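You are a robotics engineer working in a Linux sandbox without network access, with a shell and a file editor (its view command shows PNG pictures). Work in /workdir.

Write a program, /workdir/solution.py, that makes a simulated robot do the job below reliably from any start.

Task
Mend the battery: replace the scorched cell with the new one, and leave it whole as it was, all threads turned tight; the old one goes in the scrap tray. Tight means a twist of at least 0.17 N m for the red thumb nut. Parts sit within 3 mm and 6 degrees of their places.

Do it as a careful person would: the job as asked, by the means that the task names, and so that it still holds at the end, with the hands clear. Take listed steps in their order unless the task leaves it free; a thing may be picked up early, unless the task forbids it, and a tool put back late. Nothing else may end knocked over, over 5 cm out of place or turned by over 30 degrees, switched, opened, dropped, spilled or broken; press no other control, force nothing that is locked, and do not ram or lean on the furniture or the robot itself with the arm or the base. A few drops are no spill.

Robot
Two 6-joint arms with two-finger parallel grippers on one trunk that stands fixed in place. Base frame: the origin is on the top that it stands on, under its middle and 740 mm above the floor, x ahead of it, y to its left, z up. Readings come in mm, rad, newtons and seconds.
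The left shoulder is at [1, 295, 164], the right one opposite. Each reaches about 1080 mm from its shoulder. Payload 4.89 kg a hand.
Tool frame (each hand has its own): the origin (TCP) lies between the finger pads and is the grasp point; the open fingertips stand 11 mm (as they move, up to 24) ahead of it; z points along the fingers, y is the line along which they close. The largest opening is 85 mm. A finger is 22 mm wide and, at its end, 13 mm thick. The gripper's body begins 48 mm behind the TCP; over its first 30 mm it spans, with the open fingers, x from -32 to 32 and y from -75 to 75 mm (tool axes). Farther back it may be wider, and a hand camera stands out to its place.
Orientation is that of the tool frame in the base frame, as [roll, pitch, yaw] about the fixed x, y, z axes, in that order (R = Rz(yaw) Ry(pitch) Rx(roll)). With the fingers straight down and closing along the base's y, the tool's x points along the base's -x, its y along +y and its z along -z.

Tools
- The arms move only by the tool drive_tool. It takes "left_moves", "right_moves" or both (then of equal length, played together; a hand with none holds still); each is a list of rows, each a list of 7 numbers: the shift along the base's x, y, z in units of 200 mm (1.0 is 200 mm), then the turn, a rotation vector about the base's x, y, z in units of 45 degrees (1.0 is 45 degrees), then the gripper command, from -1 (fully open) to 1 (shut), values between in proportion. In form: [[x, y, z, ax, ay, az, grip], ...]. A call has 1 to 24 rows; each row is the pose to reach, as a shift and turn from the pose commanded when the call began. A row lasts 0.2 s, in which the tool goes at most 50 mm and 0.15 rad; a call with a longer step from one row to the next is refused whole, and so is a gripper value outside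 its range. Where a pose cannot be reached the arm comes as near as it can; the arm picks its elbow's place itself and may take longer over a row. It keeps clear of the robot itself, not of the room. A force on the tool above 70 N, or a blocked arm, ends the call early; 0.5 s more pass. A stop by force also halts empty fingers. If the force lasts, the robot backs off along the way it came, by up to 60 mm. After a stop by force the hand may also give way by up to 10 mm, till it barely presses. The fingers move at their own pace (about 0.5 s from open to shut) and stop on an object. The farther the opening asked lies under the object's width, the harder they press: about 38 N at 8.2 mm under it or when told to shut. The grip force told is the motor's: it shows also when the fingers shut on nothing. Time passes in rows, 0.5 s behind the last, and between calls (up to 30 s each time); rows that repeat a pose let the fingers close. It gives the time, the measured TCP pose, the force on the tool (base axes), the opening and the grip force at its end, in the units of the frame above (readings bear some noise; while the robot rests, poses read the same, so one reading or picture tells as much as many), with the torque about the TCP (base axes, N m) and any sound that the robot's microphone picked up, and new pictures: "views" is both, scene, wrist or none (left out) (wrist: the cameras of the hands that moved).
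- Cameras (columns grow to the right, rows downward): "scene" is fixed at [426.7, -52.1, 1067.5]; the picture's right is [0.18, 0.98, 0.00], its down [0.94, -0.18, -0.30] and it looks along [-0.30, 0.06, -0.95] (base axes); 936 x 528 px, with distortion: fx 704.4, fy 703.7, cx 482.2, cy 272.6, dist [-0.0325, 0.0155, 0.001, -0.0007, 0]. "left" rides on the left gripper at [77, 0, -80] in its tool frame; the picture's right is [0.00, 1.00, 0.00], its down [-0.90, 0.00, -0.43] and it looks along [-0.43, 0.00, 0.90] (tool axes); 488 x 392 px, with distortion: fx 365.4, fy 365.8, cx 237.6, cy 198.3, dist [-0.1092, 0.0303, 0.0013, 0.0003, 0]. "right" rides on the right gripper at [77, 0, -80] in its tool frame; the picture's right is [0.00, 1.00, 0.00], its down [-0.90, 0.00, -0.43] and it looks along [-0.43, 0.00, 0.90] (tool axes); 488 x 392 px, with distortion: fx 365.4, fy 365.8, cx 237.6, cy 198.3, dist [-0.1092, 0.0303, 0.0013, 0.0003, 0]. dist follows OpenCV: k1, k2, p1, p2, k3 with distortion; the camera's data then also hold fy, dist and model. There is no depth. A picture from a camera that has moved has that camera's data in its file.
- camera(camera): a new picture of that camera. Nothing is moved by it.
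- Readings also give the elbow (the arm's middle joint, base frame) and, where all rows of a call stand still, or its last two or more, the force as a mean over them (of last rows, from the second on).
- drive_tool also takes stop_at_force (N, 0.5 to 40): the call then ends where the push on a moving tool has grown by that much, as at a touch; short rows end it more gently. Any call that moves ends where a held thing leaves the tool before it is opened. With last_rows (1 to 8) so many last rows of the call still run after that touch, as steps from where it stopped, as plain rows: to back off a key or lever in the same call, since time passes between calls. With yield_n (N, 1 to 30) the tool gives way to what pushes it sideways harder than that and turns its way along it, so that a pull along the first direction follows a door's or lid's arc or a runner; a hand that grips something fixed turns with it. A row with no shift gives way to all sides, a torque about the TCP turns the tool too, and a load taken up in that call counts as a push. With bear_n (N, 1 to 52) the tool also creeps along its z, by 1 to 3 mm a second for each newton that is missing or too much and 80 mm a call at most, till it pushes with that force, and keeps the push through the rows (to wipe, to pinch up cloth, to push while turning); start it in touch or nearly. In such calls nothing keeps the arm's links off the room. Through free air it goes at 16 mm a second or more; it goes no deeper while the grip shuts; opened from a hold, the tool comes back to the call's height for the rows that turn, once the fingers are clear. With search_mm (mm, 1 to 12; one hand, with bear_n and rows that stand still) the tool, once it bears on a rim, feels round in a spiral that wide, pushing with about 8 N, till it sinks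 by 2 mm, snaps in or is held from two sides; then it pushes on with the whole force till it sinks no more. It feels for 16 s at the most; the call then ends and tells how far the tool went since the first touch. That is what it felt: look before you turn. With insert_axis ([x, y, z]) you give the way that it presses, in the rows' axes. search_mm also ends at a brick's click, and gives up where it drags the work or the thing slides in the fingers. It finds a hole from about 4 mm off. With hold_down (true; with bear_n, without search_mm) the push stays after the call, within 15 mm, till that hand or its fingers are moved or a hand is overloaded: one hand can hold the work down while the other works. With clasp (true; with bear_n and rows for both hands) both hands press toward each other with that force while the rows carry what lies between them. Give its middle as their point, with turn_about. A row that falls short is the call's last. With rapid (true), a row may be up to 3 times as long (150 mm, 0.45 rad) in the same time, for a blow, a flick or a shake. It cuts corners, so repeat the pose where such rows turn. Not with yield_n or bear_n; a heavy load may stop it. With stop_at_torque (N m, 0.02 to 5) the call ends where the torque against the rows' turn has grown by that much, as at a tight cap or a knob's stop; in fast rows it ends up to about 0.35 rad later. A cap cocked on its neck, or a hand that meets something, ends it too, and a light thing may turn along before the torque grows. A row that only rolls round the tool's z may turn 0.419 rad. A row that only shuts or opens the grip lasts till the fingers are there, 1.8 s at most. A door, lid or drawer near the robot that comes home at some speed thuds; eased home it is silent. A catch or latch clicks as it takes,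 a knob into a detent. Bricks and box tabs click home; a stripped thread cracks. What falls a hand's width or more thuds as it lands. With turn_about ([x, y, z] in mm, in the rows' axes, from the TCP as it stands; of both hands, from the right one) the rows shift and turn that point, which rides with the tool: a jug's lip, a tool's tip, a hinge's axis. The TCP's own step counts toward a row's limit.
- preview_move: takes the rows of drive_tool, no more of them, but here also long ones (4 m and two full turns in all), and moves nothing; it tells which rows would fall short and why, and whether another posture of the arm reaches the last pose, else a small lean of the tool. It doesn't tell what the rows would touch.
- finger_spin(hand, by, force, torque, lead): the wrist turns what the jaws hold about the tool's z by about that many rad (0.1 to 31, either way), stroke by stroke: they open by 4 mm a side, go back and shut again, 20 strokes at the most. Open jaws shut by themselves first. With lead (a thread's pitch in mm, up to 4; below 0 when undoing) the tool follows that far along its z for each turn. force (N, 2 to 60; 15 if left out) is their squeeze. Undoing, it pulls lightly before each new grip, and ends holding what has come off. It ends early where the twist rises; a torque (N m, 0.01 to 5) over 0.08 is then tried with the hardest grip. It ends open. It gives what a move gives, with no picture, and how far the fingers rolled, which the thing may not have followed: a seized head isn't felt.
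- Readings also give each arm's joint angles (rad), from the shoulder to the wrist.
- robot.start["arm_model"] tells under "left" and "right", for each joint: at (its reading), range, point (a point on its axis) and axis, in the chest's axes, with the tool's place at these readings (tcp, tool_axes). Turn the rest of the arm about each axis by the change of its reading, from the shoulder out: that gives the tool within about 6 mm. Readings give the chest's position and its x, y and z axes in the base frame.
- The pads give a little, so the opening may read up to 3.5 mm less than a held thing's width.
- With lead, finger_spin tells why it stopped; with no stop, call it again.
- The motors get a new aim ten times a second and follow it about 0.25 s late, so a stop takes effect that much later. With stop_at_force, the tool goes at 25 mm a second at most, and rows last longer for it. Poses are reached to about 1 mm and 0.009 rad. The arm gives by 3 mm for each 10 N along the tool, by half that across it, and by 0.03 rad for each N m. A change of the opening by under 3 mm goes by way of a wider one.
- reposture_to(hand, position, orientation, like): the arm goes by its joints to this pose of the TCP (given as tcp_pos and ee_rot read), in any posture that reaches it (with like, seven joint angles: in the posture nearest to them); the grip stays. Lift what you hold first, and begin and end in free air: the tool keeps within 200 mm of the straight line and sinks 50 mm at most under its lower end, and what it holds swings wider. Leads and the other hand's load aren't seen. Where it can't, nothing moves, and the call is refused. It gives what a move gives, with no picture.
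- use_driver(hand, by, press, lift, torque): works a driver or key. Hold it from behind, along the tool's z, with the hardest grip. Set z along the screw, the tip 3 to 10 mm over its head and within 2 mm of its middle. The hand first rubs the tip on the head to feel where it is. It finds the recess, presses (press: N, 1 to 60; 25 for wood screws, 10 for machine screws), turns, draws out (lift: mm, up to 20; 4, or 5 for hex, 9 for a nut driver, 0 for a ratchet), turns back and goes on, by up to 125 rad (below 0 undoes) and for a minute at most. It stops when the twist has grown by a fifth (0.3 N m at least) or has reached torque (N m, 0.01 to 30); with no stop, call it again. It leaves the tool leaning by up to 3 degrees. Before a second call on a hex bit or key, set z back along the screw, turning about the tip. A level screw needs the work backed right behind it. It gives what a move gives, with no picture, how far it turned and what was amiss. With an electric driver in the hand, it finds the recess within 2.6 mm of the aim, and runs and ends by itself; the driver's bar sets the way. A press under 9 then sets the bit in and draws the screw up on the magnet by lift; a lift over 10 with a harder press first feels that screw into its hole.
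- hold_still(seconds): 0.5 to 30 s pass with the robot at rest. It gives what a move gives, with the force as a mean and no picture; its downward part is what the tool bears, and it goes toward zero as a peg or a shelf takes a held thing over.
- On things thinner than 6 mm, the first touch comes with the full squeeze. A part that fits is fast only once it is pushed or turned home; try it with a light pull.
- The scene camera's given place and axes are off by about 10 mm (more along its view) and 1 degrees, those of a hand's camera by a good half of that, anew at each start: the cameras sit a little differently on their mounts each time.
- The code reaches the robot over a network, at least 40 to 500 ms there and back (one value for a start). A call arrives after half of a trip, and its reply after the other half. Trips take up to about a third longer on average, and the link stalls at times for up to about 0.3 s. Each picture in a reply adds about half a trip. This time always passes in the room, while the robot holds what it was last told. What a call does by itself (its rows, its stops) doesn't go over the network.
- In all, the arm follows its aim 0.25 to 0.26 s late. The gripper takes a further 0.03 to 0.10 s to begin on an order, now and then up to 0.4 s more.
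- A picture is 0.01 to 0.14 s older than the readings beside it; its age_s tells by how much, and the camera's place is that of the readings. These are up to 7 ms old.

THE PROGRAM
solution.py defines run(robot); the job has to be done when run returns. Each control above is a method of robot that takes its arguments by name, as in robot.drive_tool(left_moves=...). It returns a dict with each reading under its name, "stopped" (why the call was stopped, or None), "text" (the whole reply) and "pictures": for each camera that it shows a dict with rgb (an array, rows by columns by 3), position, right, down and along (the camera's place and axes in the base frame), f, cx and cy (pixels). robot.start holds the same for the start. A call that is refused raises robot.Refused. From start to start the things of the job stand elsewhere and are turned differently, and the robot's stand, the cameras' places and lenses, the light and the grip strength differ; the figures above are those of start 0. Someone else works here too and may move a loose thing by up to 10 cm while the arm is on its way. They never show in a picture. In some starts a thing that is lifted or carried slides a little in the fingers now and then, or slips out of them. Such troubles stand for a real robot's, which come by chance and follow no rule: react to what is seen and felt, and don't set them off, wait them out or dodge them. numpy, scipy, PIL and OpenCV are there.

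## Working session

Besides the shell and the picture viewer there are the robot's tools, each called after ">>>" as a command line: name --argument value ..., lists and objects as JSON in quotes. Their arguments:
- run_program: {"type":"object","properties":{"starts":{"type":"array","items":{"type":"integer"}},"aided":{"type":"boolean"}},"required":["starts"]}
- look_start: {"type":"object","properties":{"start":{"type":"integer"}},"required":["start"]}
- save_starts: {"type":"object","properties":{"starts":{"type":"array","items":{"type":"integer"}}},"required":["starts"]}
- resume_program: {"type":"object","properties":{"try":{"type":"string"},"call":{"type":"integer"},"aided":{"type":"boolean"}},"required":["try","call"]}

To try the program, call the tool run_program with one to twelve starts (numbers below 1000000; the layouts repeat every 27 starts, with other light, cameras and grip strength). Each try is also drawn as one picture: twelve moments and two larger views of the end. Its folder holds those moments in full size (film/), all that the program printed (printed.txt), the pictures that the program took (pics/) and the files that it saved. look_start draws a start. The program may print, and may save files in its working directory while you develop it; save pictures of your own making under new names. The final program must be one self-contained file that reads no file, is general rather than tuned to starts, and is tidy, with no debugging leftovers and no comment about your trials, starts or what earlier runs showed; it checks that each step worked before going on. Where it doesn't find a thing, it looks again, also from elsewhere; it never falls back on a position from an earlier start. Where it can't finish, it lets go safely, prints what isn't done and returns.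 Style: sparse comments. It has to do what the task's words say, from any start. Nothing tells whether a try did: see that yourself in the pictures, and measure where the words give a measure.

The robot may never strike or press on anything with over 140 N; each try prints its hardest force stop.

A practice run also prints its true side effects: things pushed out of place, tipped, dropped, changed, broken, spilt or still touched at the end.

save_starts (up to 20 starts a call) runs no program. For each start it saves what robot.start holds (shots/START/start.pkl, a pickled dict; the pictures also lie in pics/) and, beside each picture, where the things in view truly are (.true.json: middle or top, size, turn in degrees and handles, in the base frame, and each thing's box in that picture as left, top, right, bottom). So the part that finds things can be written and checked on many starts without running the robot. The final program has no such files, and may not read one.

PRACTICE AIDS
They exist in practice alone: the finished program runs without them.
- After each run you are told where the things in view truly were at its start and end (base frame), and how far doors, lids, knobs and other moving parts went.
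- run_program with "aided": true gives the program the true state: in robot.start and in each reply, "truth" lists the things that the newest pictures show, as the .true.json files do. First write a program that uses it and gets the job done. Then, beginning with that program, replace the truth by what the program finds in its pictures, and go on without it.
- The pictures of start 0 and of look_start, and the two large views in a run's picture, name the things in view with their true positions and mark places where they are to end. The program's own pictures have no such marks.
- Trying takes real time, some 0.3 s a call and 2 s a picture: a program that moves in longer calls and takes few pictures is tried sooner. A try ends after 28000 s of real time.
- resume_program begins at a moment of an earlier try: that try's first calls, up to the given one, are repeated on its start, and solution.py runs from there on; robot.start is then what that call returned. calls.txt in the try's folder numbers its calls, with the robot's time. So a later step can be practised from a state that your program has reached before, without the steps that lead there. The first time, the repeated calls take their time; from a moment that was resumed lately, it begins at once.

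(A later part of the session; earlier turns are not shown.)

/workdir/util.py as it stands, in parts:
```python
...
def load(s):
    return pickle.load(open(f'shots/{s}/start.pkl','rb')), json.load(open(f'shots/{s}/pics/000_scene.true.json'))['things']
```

```bash
cd /workdir; ls; cat src/a_motion.py
```

```text
base.py
mont.py
pics
runs
shots
solution.py
src
start0
util.py
v
"""Replace the scorched cell of the battery pack, with the right arm and its hand camera."""
import itertools

import cv2
import numpy as np
from scipy.optimize import least_squares
from scipy.spatial.transform import Rotation as Rot

UP = np.array([0.0, 0.0, 1.0])
FLIP = Rot.from_euler("x", 180, degrees=True)
MAX_CALLS = 1500


class Trouble(Exception):
    """A step went wrong in a way that a new look and a new attempt may mend."""


class Lost(Trouble):
    """The held thing has left the fingers."""


class GiveUp(Exception):
    """The job cannot be finished."""


def unit(v):
    return np.asarray(v, float) / max(np.linalg.norm(v), 1e-9)


def heading(deg):
    return np.array([np.cos(np.radians(deg)), np.sin(np.radians(deg)), 0.0])


def about_z(deg):
    return Rot.from_euler("z", deg, degrees=True)


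def swing(a, b):
    """The shortest rotation that takes direction a to direction b."""
    axis = np.cross(a, b)
    return Rot.from_rotvec(unit(axis) * np.arctan2(np.linalg.norm(axis), np.dot(a, b)))


class Pose:
    def __init__(self, p, r=None):
        self.p = np.array(p, float)
        self.r = Rot.identity() if r is None else r

    def __mul__(self, other):
        return Pose(self.p + self.r.apply(other.p), self.r * other.r)

    def inv(self):
        return Pose(-self.r.inv().apply(self.p), self.r.inv())

    def to_world(self, points):
        return np.asarray(points, float) @ self.r.as_matrix().T + self.p

    def to_local(self, points):
        return (np.asarray(points, float) - self.p) @ self.r.as_matrix()

    def axis(self, i):
        return self.r.as_matrix()[:, i]

    def shifted(self, d):
        return Pose(self.p + d, self.r)

    def at_height(self, z):
        return Pose([self.p[0], self.p[1], z], self.r)

    @property
    def yaw(self):
        x = self.axis(0)
        return np.degrees(np.arctan2(x[1], x[0]))

    @property
    def tilt(self):
        return np.degrees(np.arccos(np.clip(self.axis(2)[2], -1, 1)))


def hand_down(yaw, lean=0.0, toward=0.0):
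    """Fingers down, the camera on the side `yaw`, the wrist leaning to the side `toward`."""
    return Rot.from_rotvec(heading(toward + 90) * np.radians(lean)) * about_z(yaw) * FLIP


def lean_and_yaw(r):
    """The yaw is given on the branch that the wrist's last joint can follow."""
    lean = swing(UP, -r.apply(UP))
    yaw = Pose(UP, lean.inv() * r).yaw
    return np.append(lean.as_rotvec(), np.radians((yaw + 300) % 360 - 300))


def between(a, b, f):
    v = (1 - f) * lean_and_yaw(a.r) + f * lean_and_yaw(b.r)
    return Pose((1 - f) * a.p + f * b.p, Rot.from_rotvec(v[:3]) * Rot.from_rotvec(UP * v[3]) * FLIP)


def tip_reach(gap):
    """How far the fingertips stand ahead of the TCP at this opening."""
    return float(np.interp(gap, [0, 17, 33, 50, 70, 85], [24.0, 24.4, 23.3, 21.0, 16.5, 11.0]))


class Arm:
    def __init__(self, robot, hand):
        self.robot, self.hand = robot, hand
        self.reply = robot.start
        self.aim = self.pose
        self.gap_aim = 85.0
        self.holding = False
        self.calls = 0
        self.base = np.array(robot.start["arm_model"][hand]["point"][0]) * [1, 1, 0]

    def read(self, name):
        return np.array(self.reply[f"{self.hand}_{name}"], float)

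    @property
    def pose(self):
        return Pose(self.read("tcp_pos"), Rot.from_euler("xyz", self.read("ee_rot")))

    @property
    def gap(self):
        return float(self.read("finger_gap"))

    def call(self, name, **args):
        self.calls += 1
        if self.calls > MAX_CALLS:
            raise GiveUp("too many attempts")
        reply = getattr(self.robot, name)(**args)
        if f"{self.hand}_tcp_pos" in reply:
            self.reply = reply
        return reply

    def row(self, pose, gap):
        turn = (pose.r * self.aim.r.inv()).as_rotvec() / (np.pi / 4)
        grip = float(np.clip(1 - gap / 42.5, -1, 1))
        return [*map(float, (pose.p - self.aim.p) / 200), *map(float, turn), grip]

    def play(self, steps, **options):
        """Run (pose, gap) rows. Tells whether a stop that was asked for ended them."""
        rows = [self.row(pose, gap) for pose, gap in steps]
        reply = self.call("drive_tool", **{f"{self.hand}_moves": rows}, **options)
        self.aim, self.gap_aim = steps[-1]
        stopped = reply["stopped"]
        if stopped or "bear_n" in options or "out of reach" in reply["text"]:
            self.aim = self.pose
        if self.holding and self.gap < self.gap_aim + 2.0:
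            self.holding = False
            raise Lost("the fingers are empty")
        if stopped and not options:
            raise Trouble(stopped)
        return bool(stopped)

    def move(self, goal, gap=None, step=40.0, **options):
        start, gap = self.aim, self.gap_aim if gap is None else gap
        turn = lean_and_yaw(goal.r) - lean_and_yaw(start.r)
        angle = np.linalg.norm(turn[:3]) + abs(turn[3])
        n = int(max(np.linalg.norm(goal.p - start.p) / step, angle / 0.14)) + 1
        shares = [0.4 / n, *(np.arange(1, n) / n), 1 - 0.4 / n, 1.0] if n > 1 else [1.0]
        steps = [(between(start, goal, f), gap) for f in shares]
        for i in range(0, len(steps), 20):
            if self.play(steps[i:i + 20], **options):
                return True
        if np.linalg.norm(self.pose.p - goal.p) > 8:
            raise Trouble("a pose was not reached")
        return False

    def settle(self, goal):
        """Take out the small error with which a pose is reached."""
        for _ in range(3):
            miss = goal.p - self.pose.p
            if np.linalg.norm(miss) < 0.6:
                break
            self.move(Pose(self.aim.p + miss, goal.r))

    def feel(self, shift, force=3.0, step=4.0):
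        """Go by `shift`, or until something is touched; tells whether it was."""
        return self.move(self.aim.shifted(shift), step=step, stop_at_force=force)

    def set_gap(self, gap):
        self.play([(self.aim, gap)])

    def can_reach(self, *poses):
        path, last = [], self.aim
        for pose in poses:
            path += [between(last, pose, f) for f in (1 / 3, 2 / 3, 1)]
            last = pose
        rows = [self.row(pose, self.gap_aim) for pose in path]
        try:
            reply = self.call("preview_move", **{f"{self.hand}_moves": rows})
        except self.robot.Refused:
            return False
        return "fall short" not in reply["text"]


def swing_aside(arm):
    """Turn the idle left arm outward about its base, high over the table."""
    start = arm.pose
    offset = (start.p - arm.base) * [1, 1, 0]
    sweep = 76 - np.degrees(np.arctan2(offset[1], offset[0]))
    radius = np.linalg.norm(offset)
    steps = []
    for f in np.linspace(0, 1, 37)[1:]:
        p = arm.base + about_z(sweep * f).apply(unit(offset)) * (radius + (560 - radius) * f)
        p[2] = start.p[2] + (420 - start.p[2]) * min(1, 3 * f)
        steps.append((Pose(p, about_z(sweep * f) * start.r), 85.0))
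    arm.play(steps[:18])
    arm.play(steps[18:])
```

```bash
cd /workdir; cat solution.py | tail -90; cat util.py mont.py; ls runs; nproc; free -g
```

```text
        turn = lean_and_yaw(goal.r) - lean_and_yaw(start.r)
        angle = np.linalg.norm(turn[:3]) + abs(turn[3])
        n = int(max(np.linalg.norm(goal.p - start.p) / step, angle / 0.14)) + 1
        shares = [0.4 / n, *(np.arange(1, n) / n), 1 - 0.4 / n, 1.0] if n > 1 else [1.0]
        steps = [(between(start, goal, f), gap) for f in shares]
        for i in range(0, len(steps), 20):
            if self.play(steps[i:i + 20], **options):
                return True
        if np.linalg.norm(self.pose.p - goal.p) > 8:
            raise Trouble("a pose was not reached")
        return False

    def settle(self, goal):
        """Take out the small error with which a pose is reached."""
        for _ in range(3):
            miss = goal.p - self.pose.p
            if np.linalg.norm(miss) < 0.6:
                break
            self.move(Pose(self.aim.p + miss, goal.r))

    def feel(self, shift, force=3.0, step=4.0):
        """Go by `shift`, or until something is touched; tells whether it was."""
        return self.move(self.aim.shifted(shift), step=step, stop_at_force=force)

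    def set_gap(self, gap):
        self.play([(self.aim, gap)])

    def can_reach(self, *poses):
        path, last = [], self.aim
        for pose in poses:
            path += [between(last, pose, f) for f in (1 / 3, 2 / 3, 1)]
            last = pose
        rows = [self.row(pose, self.gap_aim) for pose in path]
        try:
            reply = self.call("preview_move", **{f"{self.hand}_moves": rows})
        except self.robot.Refused:
            return False
        return "fall short" not in reply["text"]


def swing_aside(arm):
    """Turn the idle left arm outward about its base, high over the table."""
    start = arm.pose
    offset = (start.p - arm.base) * [1, 1, 0]
    sweep = 76 - np.degrees(np.arctan2(offset[1], offset[0]))
    radius = np.linalg.norm(offset)
    steps = []
    for f in np.linspace(0, 1, 37)[1:]:
        p = arm.base + about_z(sweep * f).apply(unit(offset)) * (radius + (560 - radius) * f)
        p[2] = start.p[2] + (420 - start.p[2]) * min(1, 3 * f)
        steps.append((Pose(p, about_z(sweep * f) * start.r), 85.0))
    arm.play(steps[:18])
    arm.play(steps[18:])
import pickle
MAX_CALLS=90
def run(robot):
    T={t['name']:t for t in robot.start['truth']}
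    swing_aside(Arm(robot,'left'))
    a=Arm(robot,'right'); out=[]
    def snap(tag,cam='right'):
        r=a.call('camera',camera=cam); p=dict(r['pictures'][cam])
        for t in r.get('truth',[]): T[t['name']]=t
        p.update(tag=tag,cam=cam,gap=a.gap,truth=r.get('truth'),tcp=a.read('tcp_pos'),rot=a.read('ee_rot')); out.append(p)
    def view(tag,p,r):
        P=Pose(p,r)
        if a.can_reach(P): a.move(P); snap(tag)
        else: print('no reach',tag,p)
    try:
        a.move(Pose([420,-250,330],hand_down(-120)))
        snap('scene','scene')
        print([k for k in a.reply.keys()][:30])
        view('s1',[260,-150,330],hand_down(0))
        view('s2',[260,150,330],hand_down(0))
        c=np.array(T['orange pack lid']['centre'])*[1,1,0]
        view('c1',c+[5,0,240],hand_down(0))
        view('c2',c+[70,0,140],hand_down(0,25,0))
        view('c3',c+[5,0,165],hand_down(0))
        view('c4',c+[0,0,175],hand_down(-90))
        view('c5',c+[0,0,175],hand_down(-150))
        view('c6',c+[0,0,175],hand_down(-240))
        a.move(Pose(c+[60,0,200],hand_down(-120)))
        if 'new cell' in T:
            n=np.array(T['new cell']['centre'])*[1,1,0]
            view('n1',n+[0,0,150],hand_down(-90))
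            view('n2',n+[0,0,150],hand_down(0))
        a.move(Pose(c+[60,0,200],hand_down(-20)))
        n=np.array(T['scrap tray'].get('top') or T['scrap tray']['centre'])*[1,1,0]
        view('t1',n+[60,0,200],hand_down(0))
    finally:
        pickle.dump((out,T),open('data.pkl','wb'))
import numpy as np, cv2, json, pickle
from PIL import Image, ImageDraw
def proj(p,P):
    P=np.atleast_2d(np.asarray(P,float))-np.asarray(p['position'])
    x=P@np.asarray(p['right']);y=P@np.asarray(p['down']);z=P@np.asarray(p['along'])
    x=x/z;y=y/z;k1,k2,p1,p2,k3=p['dist'];r2=x*x+y*y
    g=1+k1*r2+k2*r2*r2+k3*r2**3
    xd=x*g+2*p1*x*y+p2*(r2+2*x*x);yd=y*g+p1*(r2+2*y*y)+2*p2*x*y
    return np.c_[p['f']*xd+p['cx'],p['fy']*yd+p['cy']]
def load(s):
    return pickle.load(open(f'shots/{s}/start.pkl','rb')), json.load(open(f'shots/{s}/pics/000_scene.true.json'))['things']
import sys,glob
from PIL import Image, ImageDraw
# usage: mont.py out cols scale files...
out,cols,sc=sys.argv[1],int(sys.argv[2]),float(sys.argv[3]); fs=sys.argv[4:]
ims=[Image.open(f).convert('RGB') for f in fs]
w=int(max(i.width for i in ims)*sc);h=int(max(i.height for i in ims)*sc)
W=Image.new('RGB',(w*cols,h*((len(ims)+cols-1)//cols)))
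for k,(i,f) in enumerate(zip(ims,fs)):
    i=i.resize((int(i.width*sc),int(i.height*sc)),Image.LANCZOS)
    ImageDraw.Draw(i).text((3,3),f.split('/')[-1][:-4],fill='yellow',font_size=14)
    W.paste(i,((k%cols)*w,(k//cols)*h))
W.save(out)
003_start0
004_start0
005_start0
006_start0
007_start0
008_start0
009_start0
010_start0
011_start0
012_start0
013_start18
013_start23
013_start4
013_start7
2
               total        used        free      shared  buff/cache   available
Mem:               3           0           3           0           0           3
Swap:              0           0           0
```

```bash
cd /workdir; ls runs/013_start4 runs/013_start4/pics | head -50; for s in 4 18 23 7; do python3 mont.py v/m$s.png 4 0.8 $(ls runs/013_start$s/pics/*right*.png | tail -12); done
```

```text
runs/013_start4:
calls.txt
data.pkl
film
film.png
pics
printed.txt
solution.py

runs/013_start4/pics:
000_left.json
000_left.png
000_right.json
000_right.png
000_scene.json
000_scene.png
005_scene.json
005_scene.png
008_right.json
008_right.png
012_right.json
012_right.png
015_right.json
015_right.png
018_right.json
018_right.png
022_right.json
022_right.png
025_right.json
025_right.png
029_right.json
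029_right.png
032_right.json
032_right.png
037_right.json
037_right.png
041_right.json
041_right.png
045_right.json
045_right.png
```

View /workdir/v/m4.png

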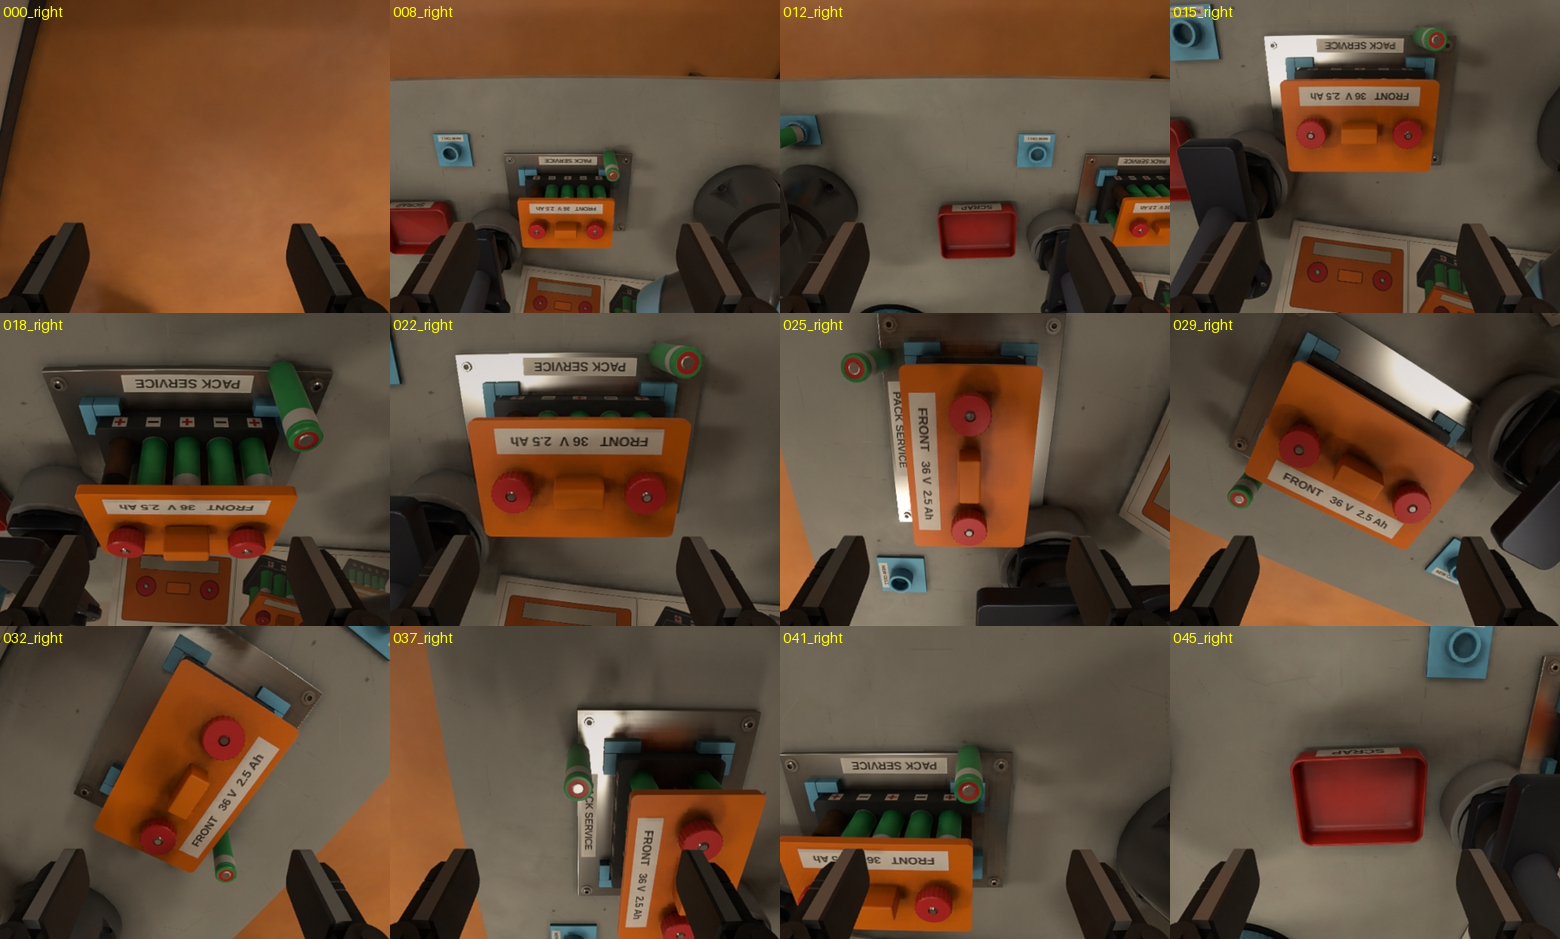

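View /workdir/v/m23.png

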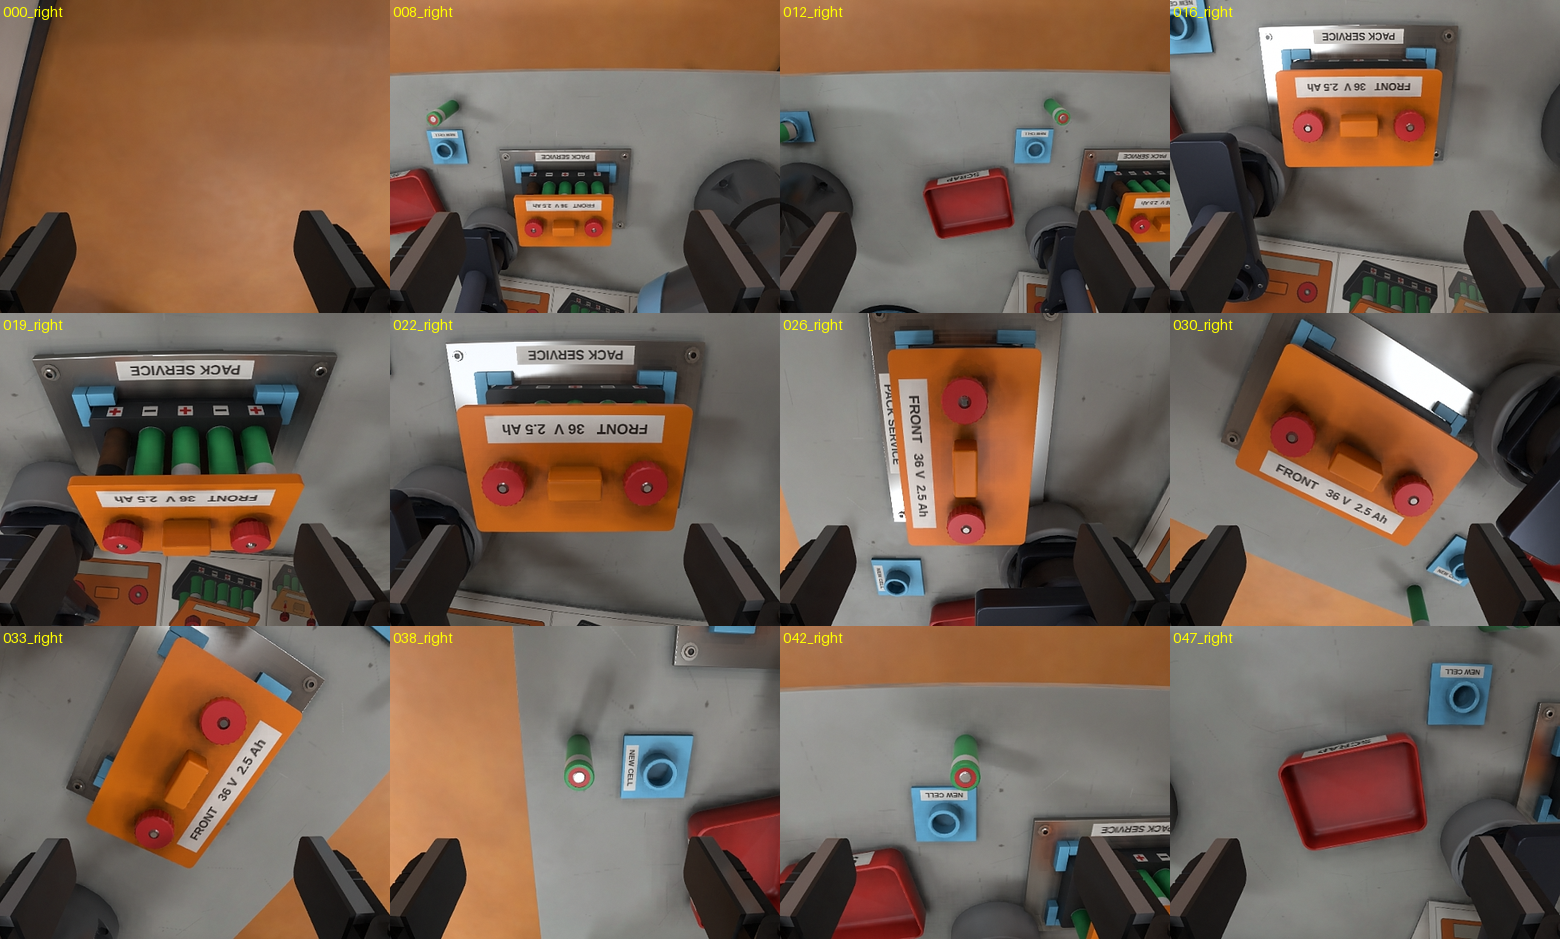

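View /workdir/runs/013_start4/film.png

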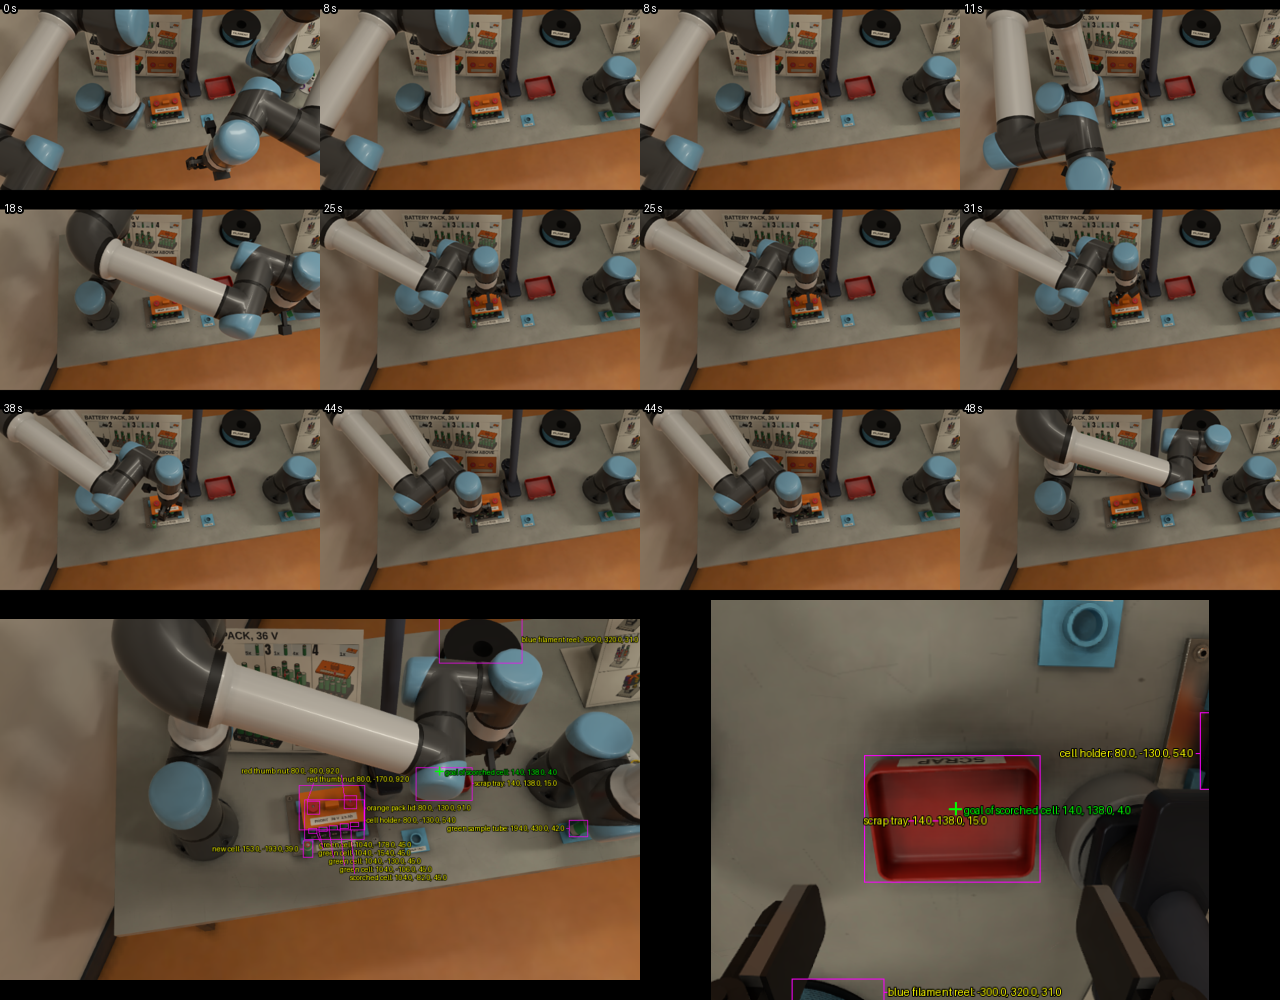

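```bash
cd /workdir; ls runs/013_start4/film; cut -c1-300 runs/013_start4/printed.txt | head; python3 - <<'E'
import pickle,json,numpy as np
from util import *
from PIL import Image
for s in range(27):
    st,T=load(s)
    T={t['name']:t for t in T}
    def c(n):
        t=T.get(n)
        return None if t is None else [round(v) for v in (t.get('centre') or t.get('top'))]
    print(s,'lid',c('orange pack lid'),'new',c('new cell'),'tray',c('scrap tray'),'tube',c('green sample tube'),'q1',round(st['left_joint angles'][0],2),round(st['right_joint angles'][0],2))
print(load(0)[0]['arm_model']['left'])
im=Image.open('runs/013_start4/pics/005_scene.png').crop((700,100,936,400)).resize((944,1200),Image.LANCZOS); im.save('v/t.png')
E
```

```text
00_0s.png
01_8s.png
02_8s.png
03_11s.png
04_18s.png
05_25s.png
06_25s.png
07_31s.png
08_38s.png
09_44s.png
10_44s.png
11_48s.png
['stopped', 'text', 'time_s', 'left_tcp_pos', 'left_ee_rot', 'left_contact_force', 'left_wrist_torque', 'left_finger_gap', 'left_grip_force', 'left_joint angles', 'left_elbow', 'right_tcp_pos', 'right_ee_rot', 'right_contact_force', 'right_wrist_torque', 'right_finger_gap', 'right_grip_force', 'righ
0 lid [130, -80, 91] new [157, -239, 33] tray [28, 147, 4] tube None q1 0.45 -0.41
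1 lid [130, -80, 91] new [247, -60, 33] tray [79, 183, 4] tube None q1 0.34 -0.37
2 lid [130, -80, 91] new [154, 53, 9] tray [30, 169, 4] tube None q1 0.42 -0.5
3 lid [130, -80, 91] new [278, -4, 33] tray [60, 149, 4] tube None q1 0.49 -0.38
4 lid [80, -130, 91] new [153, -193, 39] tray [14, 138, 4] tube None q1 0.72 -0.5
5 lid [130, -80, 91] new [203, -44, 39] tray [10, 146, 4] tube None q1 0.4 -0.39
6 lid [130, 20, 91] new [173, 284, 33] tray [11, 225, 4] tube [245, 563, 42] q1 -0.42 0.45
7 lid [130, -80, 91] new [238, -108, 9] tray [106, 175, 4] tube None q1 0.35 -0.1
8 lid [80, -130, 91] new [193, -223, 9] tray [107, 141, 4] tube None q1 0.58 -0.63
9 lid [130, -80, 91] new [263, 26, 33] tray [34, 132, 4] tube None q1 0.46 -0.36
10 lid [80, -130, 91] new [195, 140, 33] tray [70, 137, 4] tube None q1 0.63 -0.74
11 lid [130, 20, 91] new [276, 199, 33] tray [26, 235, 4] tube [245, 563, 42] q1 -0.67 0.51
12 lid [130, -80, 91] new [237, 108, 37] tray [80, 190, 4] tube None q1 0.43 -0.34
13 lid [130, 20, 91] new [206, 261, 33] tray [71, 223, 4] tube [245, 563, 42] q1 -0.36 0.44
14 lid [130, -30, 91] new None tray [25, 192, 4] tube None q1 -0.06 0.22
15 lid [130, -130, 91] new [238, -172, 33] tray None tube None q1 0.5 -0.64
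16 lid [130, -80, 91] new [120, 57, 33] tray [49, 181, 4] tube None q1 0.54 -0.34
17 lid [130, -80, 91] new [225, 165, 33] tray None tube None q1 0.41 -0.24
18 lid [130, 20, 91] new [175, 153, 9] tray [73, 221, 4] tube [245, 563, 42] q1 -0.62 0.69
19 lid [130, -80, 91] new [87, -264, 33] tray [83, 121, 4] tube None q1 0.46 -0.53
20 lid [130, -30, 91] new [75, -190, 33] tray [126, 175, 4] tube None q1 0.08 0.26
21 lid [130, 20, 91] new [283, -51, 33] tray [69, 222, 4] tube [245, 563, 42] q1 -0.41 0.48
22 lid [130, -80, 91] new [286, 88, 33] tray [45, 163, 4] tube None q1 0.39 -0.34
23 lid [80, -130, 91] new [224, 31, 33] tray [66, 147, 4] tube None q1 0.72 -0.71
24 lid [130, -80, 91] new [55, 55, 33] tray [125, 180, 4] tube None q1 0.35 -0.17
25 lid [80, -130, 91] new [-21, -182, 33] tray [87, 142, 4] tube None q1 0.55 -0.76
26 lid [80, -130, 91] new [205, -8, 33] tray [22, 144, 4] tube None q1 0.56 -0.78
{'at': [0.44471, 0.30177, 0.0, 1.3275, 1.62961, 1.57062, 0.44488], 'range': [[-2.96706, 2.96706], [-1.65806, 1.95477], [0.0, 0.0], [0.03491, 2.86234], [-1.15192, 4.76475], [-2.96706, 2.96706], [-3.05433, 3.05433]], 'point': [[60.0, 420.0, 0.0], [0.6, 295.4, 0.0], [0.6, 295.4, 0.0], [171.0, 359.3, 405.8], [524.3, 191.0, 382.9], [469.6, 76.3, 382.9], [559.9, 33.3, 282.9]], 'axis': [[0.0, 0.0, -1.0], [0.4302, 0.9027, 0.0], [0.0, 0.0, 0.0], [0.4302, 0.9027, 0.0], [-0.4302, -0.9027, 0.0], [0.9027, -0.4302, 0.0002], [-0.0001, 0.0002, 1.0]], 'slides': [False, False, False, False, False, False, False], 'tcp': [560.0, 33.3, 140.9], 'tool_axes': [[-1.0, -0.0001, -0.0001], [-0.0001, 1.0, -0.0002], [0.0001, -0.0002, -1.0]]}
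```

View /workdir/v/t.png

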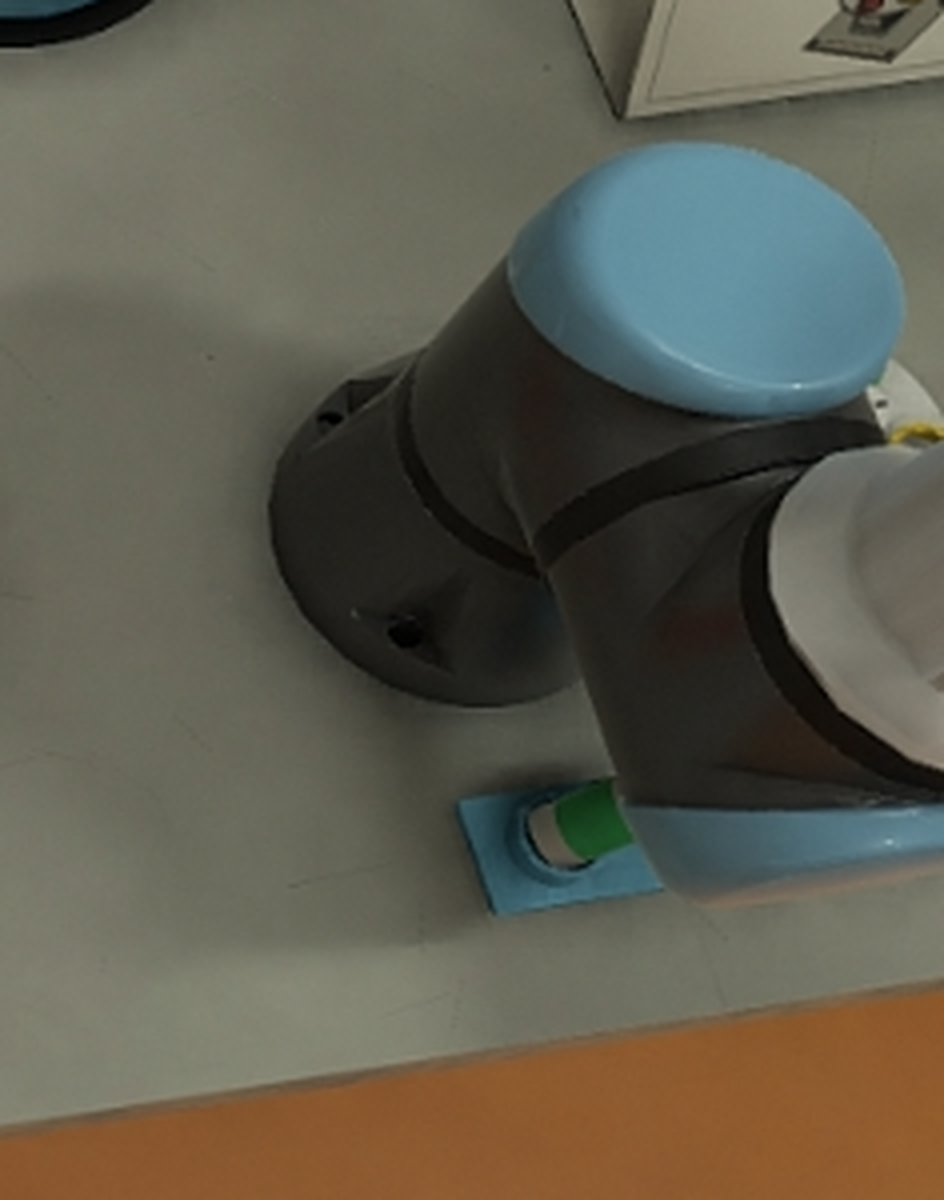

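```bash
cd /workdir
python3 mont.py v/a.png 4 0.8 $(ls runs/013_start18/pics/*right*.png | sed -n '2p;3p;10p;11p') $(ls runs/013_start7/pics/*right*.png | sed -n '2p;5p;10p;11p') $(ls runs/008_start0/pics/*right*.png | tail -8) ; ls runs/010_start0/pics/*right*.png runs/011_start0/pics/*right*.png runs/012_start0/pics/*right*.png | wc -l; tail -30 runs/012_start0/printed.txt | cut -c1-170
```

```text
22
go [ 129.3 -119.4  109. ] r t 652.3 [ 128.4 -119.1  109.1] yaw -51.7 z [-0.006  0.009] F [0.4, 1.0, -0.6] T [0.0, -0.01, -0.01] gap 31.9 0.1 | 
go [ 129.3 -119.4  109. ] r t 653.2 [ 128.5 -119.2  109.2] yaw -51.8 z [-0.007  0.007] F [0.4, -0.4, 1.3] T [0.0, 0.01, 0.0] gap 24.5 9.3 | 
go [ 129.3 -119.4  108.8] r t 654.8 [ 129.  -118.9  109. ] yaw -82.8 z [-0.001  0.01 ] F [-0.9, 0.1, 0.9] T [0.02, 0.05, -0.05] gap 23.8 8.5 | stopped in row 5 (right han
still r t 655.9 [ 129.  -118.9  109. ] yaw -82.7 z [-0.001  0.01 ] F [-0.6, 1.0, -0.7] T [0.02, -0.02, -0.03] gap 23.8 8.9 | 
  pic right [('red thumb', [129.0, -120.0, 92.0], 172.0, 0), ('red thumb', [261.0, -100.0, 8.0], 49.0, 0)]
go [ 129.  -118.9  109. ] r t 657.0 [ 129.  -118.9  109. ] yaw -82.7 z [-0.001  0.01 ] F [-0.1, -0.8, -0.1] T [0.01, 0.0, -0.01] gap 31.8 0.0 | 
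go [ 129.  -118.9  109. ] r t 658.2 [ 129.1 -118.8  108.9] yaw -51.8 z [-0.005  0.   ] F [0.0, -0.5, -0.6] T [0.0, -0.01, -0.02] gap 31.8 0.1 | 
go [ 129.  -118.9  109. ] r t 659.2 [ 129.1 -118.8  108.9] yaw -51.9 z [-0.005  0.   ] F [0.5, -0.8, 0.4] T [-0.05, 0.02, 0.0] gap 23.8 38.0 | 
still r t 660.2 [ 129.1 -118.8  108.9] yaw -51.9 z [-0.005  0.   ] F [0.8, 0.1, -0.8] T [0.0, 0.06, 0.01] gap 23.8 37.9 | 
RAMP
go [ 129.  -118.9  109. ] r t 661.8 [ 129.  -118.8  108.9] yaw -54.5 z [-0.003 -0.002] F [-0.1, 0.2, 0.0] T [-0.01, -0.06, 0.04] gap 23.8 37.7 | 
go [ 129.  -118.9  109. ] r t 663.4 [ 129.1 -118.7  108.9] yaw -57.9 z [-0.003 -0.002] F [0.4, 0.3, -0.3] T [-0.02, 0.03, 0.09] gap 23.8 38.1 | 
go [ 129.  -118.9  109. ] r t 665.0 [ 129.1 -118.7  108.9] yaw -60.6 z [-0.001 -0.001] F [1.3, -0.4, 0.0] T [0.0, -0.02, 0.06] gap 23.8 37.1 | 
go [ 129.  -118.9  109. ] r t 666.6 [ 129.1 -118.7  108.9] yaw -63.5 z [-0.001 -0.001] F [0.7, -0.7, -0.5] T [-0.05, -0.02, 0.09] gap 23.8 38.0 | 
go [ 129.  -118.9  109. ] r t 668.2 [ 129.1 -118.7  108.9] yaw -66.5 z [-0.001 -0.001] F [0.7, 1.2, -1.0] T [-0.11, 0.06, 0.05] gap 23.8 38.0 | 
go [ 129.  -118.9  109. ] r t 669.8 [ 128.8 -119.2  108.9] yaw -69.5 z [-0.001 -0.001] F [-1.4, 1.8, 0.4] T [0.01, -0.07, 0.08] gap 23.8 38.1 | 
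go [ 129.  -118.9  109. ] r t 671.3 [ 128.9 -119.2  108.9] yaw -72.5 z [-0.002  0.001] F [0.5, 0.5, -0.8] T [-0.07, 0.03, 0.1] gap 23.8 37.4 | 
go [ 129.  -118.9  109. ] r t 672.9 [ 128.9 -119.2  108.9] yaw -75.4 z [-0.002  0.002] F [-0.2, 0.3, 0.5] T [0.09, -0.02, 0.09] gap 23.8 37.6 | 
go [ 129.  -118.9  109. ] r t 674.5 [ 129.  -119.1  108.9] yaw -78.5 z [-0.002  0.002] F [0.6, 0.5, 0.2] T [-0.02, 0.0, 0.15] gap 23.8 37.8 | 
go [ 129.  -118.9  109. ] r t 676.1 [ 128.9 -118.9  108.9] yaw -81.4 z [0.001 0.002] F [3.6, 0.0, -0.4] T [-0.02, -0.04, 0.13] gap 23.8 37.9 | 
go [ 129.  -118.9  109. ] r t 677.7 [ 129.1 -118.9  108.8] yaw -84.5 z [-0.001  0.002] F [0.1, 1.2, -0.3] T [0.0, 0.05, 0.23] gap 23.8 37.9 | 
go [ 129.  -118.9  109. ] r t 679.3 [ 129.1 -118.8  108.8] yaw -87.3 z [0.001 0.002] F [-0.2, 0.0, -0.3] T [-0.05, 0.0, 0.17] gap 23.8 37.6 | 
go [ 129.  -118.9  109. ] r t 680.9 [ 129.2 -118.7  108.8] yaw -90.4 z [0.002 0.002] F [0.5, -0.3, 0.2] T [-0.01, -0.01, 0.21] gap 24.2 38.1 | 
go [ 129.  -118.9  109. ] r t 682.4 [ 129.3 -118.6  108.8] yaw -93.3 z [0.002 0.002] F [1.5, 0.2, -0.3] T [-0.03, -0.05, 0.2] gap 24.2 37.8 | 
go [ 129.  -118.9  109. ] r t 684.0 [ 129.4 -118.5  108.8] yaw -96.2 z [0.002 0.003] F [0.7, 4.2, -0.2] T [-0.08, 0.03, 0.3] gap 24.2 37.8 | 
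go [ 129.  -118.9  109. ] r t 685.6 [ 129.5 -118.9  108.8] yaw -99.3 z [0.002 0.005] F [1.4, 2.5, 0.4] T [0.11, 0.0, 0.27] gap 24.2 37.6 | 
go [ 129.  -118.9  109. ] r t 687.2 [ 129.3 -118.7  109. ] yaw -102.4 z [ 0.005 -0.001] F [4.8, -0.6, -0.3] T [-0.06, -0.03, 0.29] gap 25.0 37.7 | 
go [ 129.  -118.9  109. ] r t 688.8 [ 129.4 -118.4  109. ] yaw -105.4 z [0.004 0.001] F [4.6, -1.7, 0.7] T [-0.02, -0.02, 0.26] gap 25.0 37.7 | 
go [ 129.  -118.9  109. ] r t 690.4 [ 129.4 -118.4  109.1] yaw -108.4 z [0.005 0.004] F [3.4, 2.9, -0.4] T [0.08, -0.11, 0.2] gap 25.0 37.9 | 
  pic right [('red thumb', [129.0, -120.0, 92.0], 129.0, 0), ('red thumb', [261.0, -100.0, 8.0], 49.0, 0)]
```

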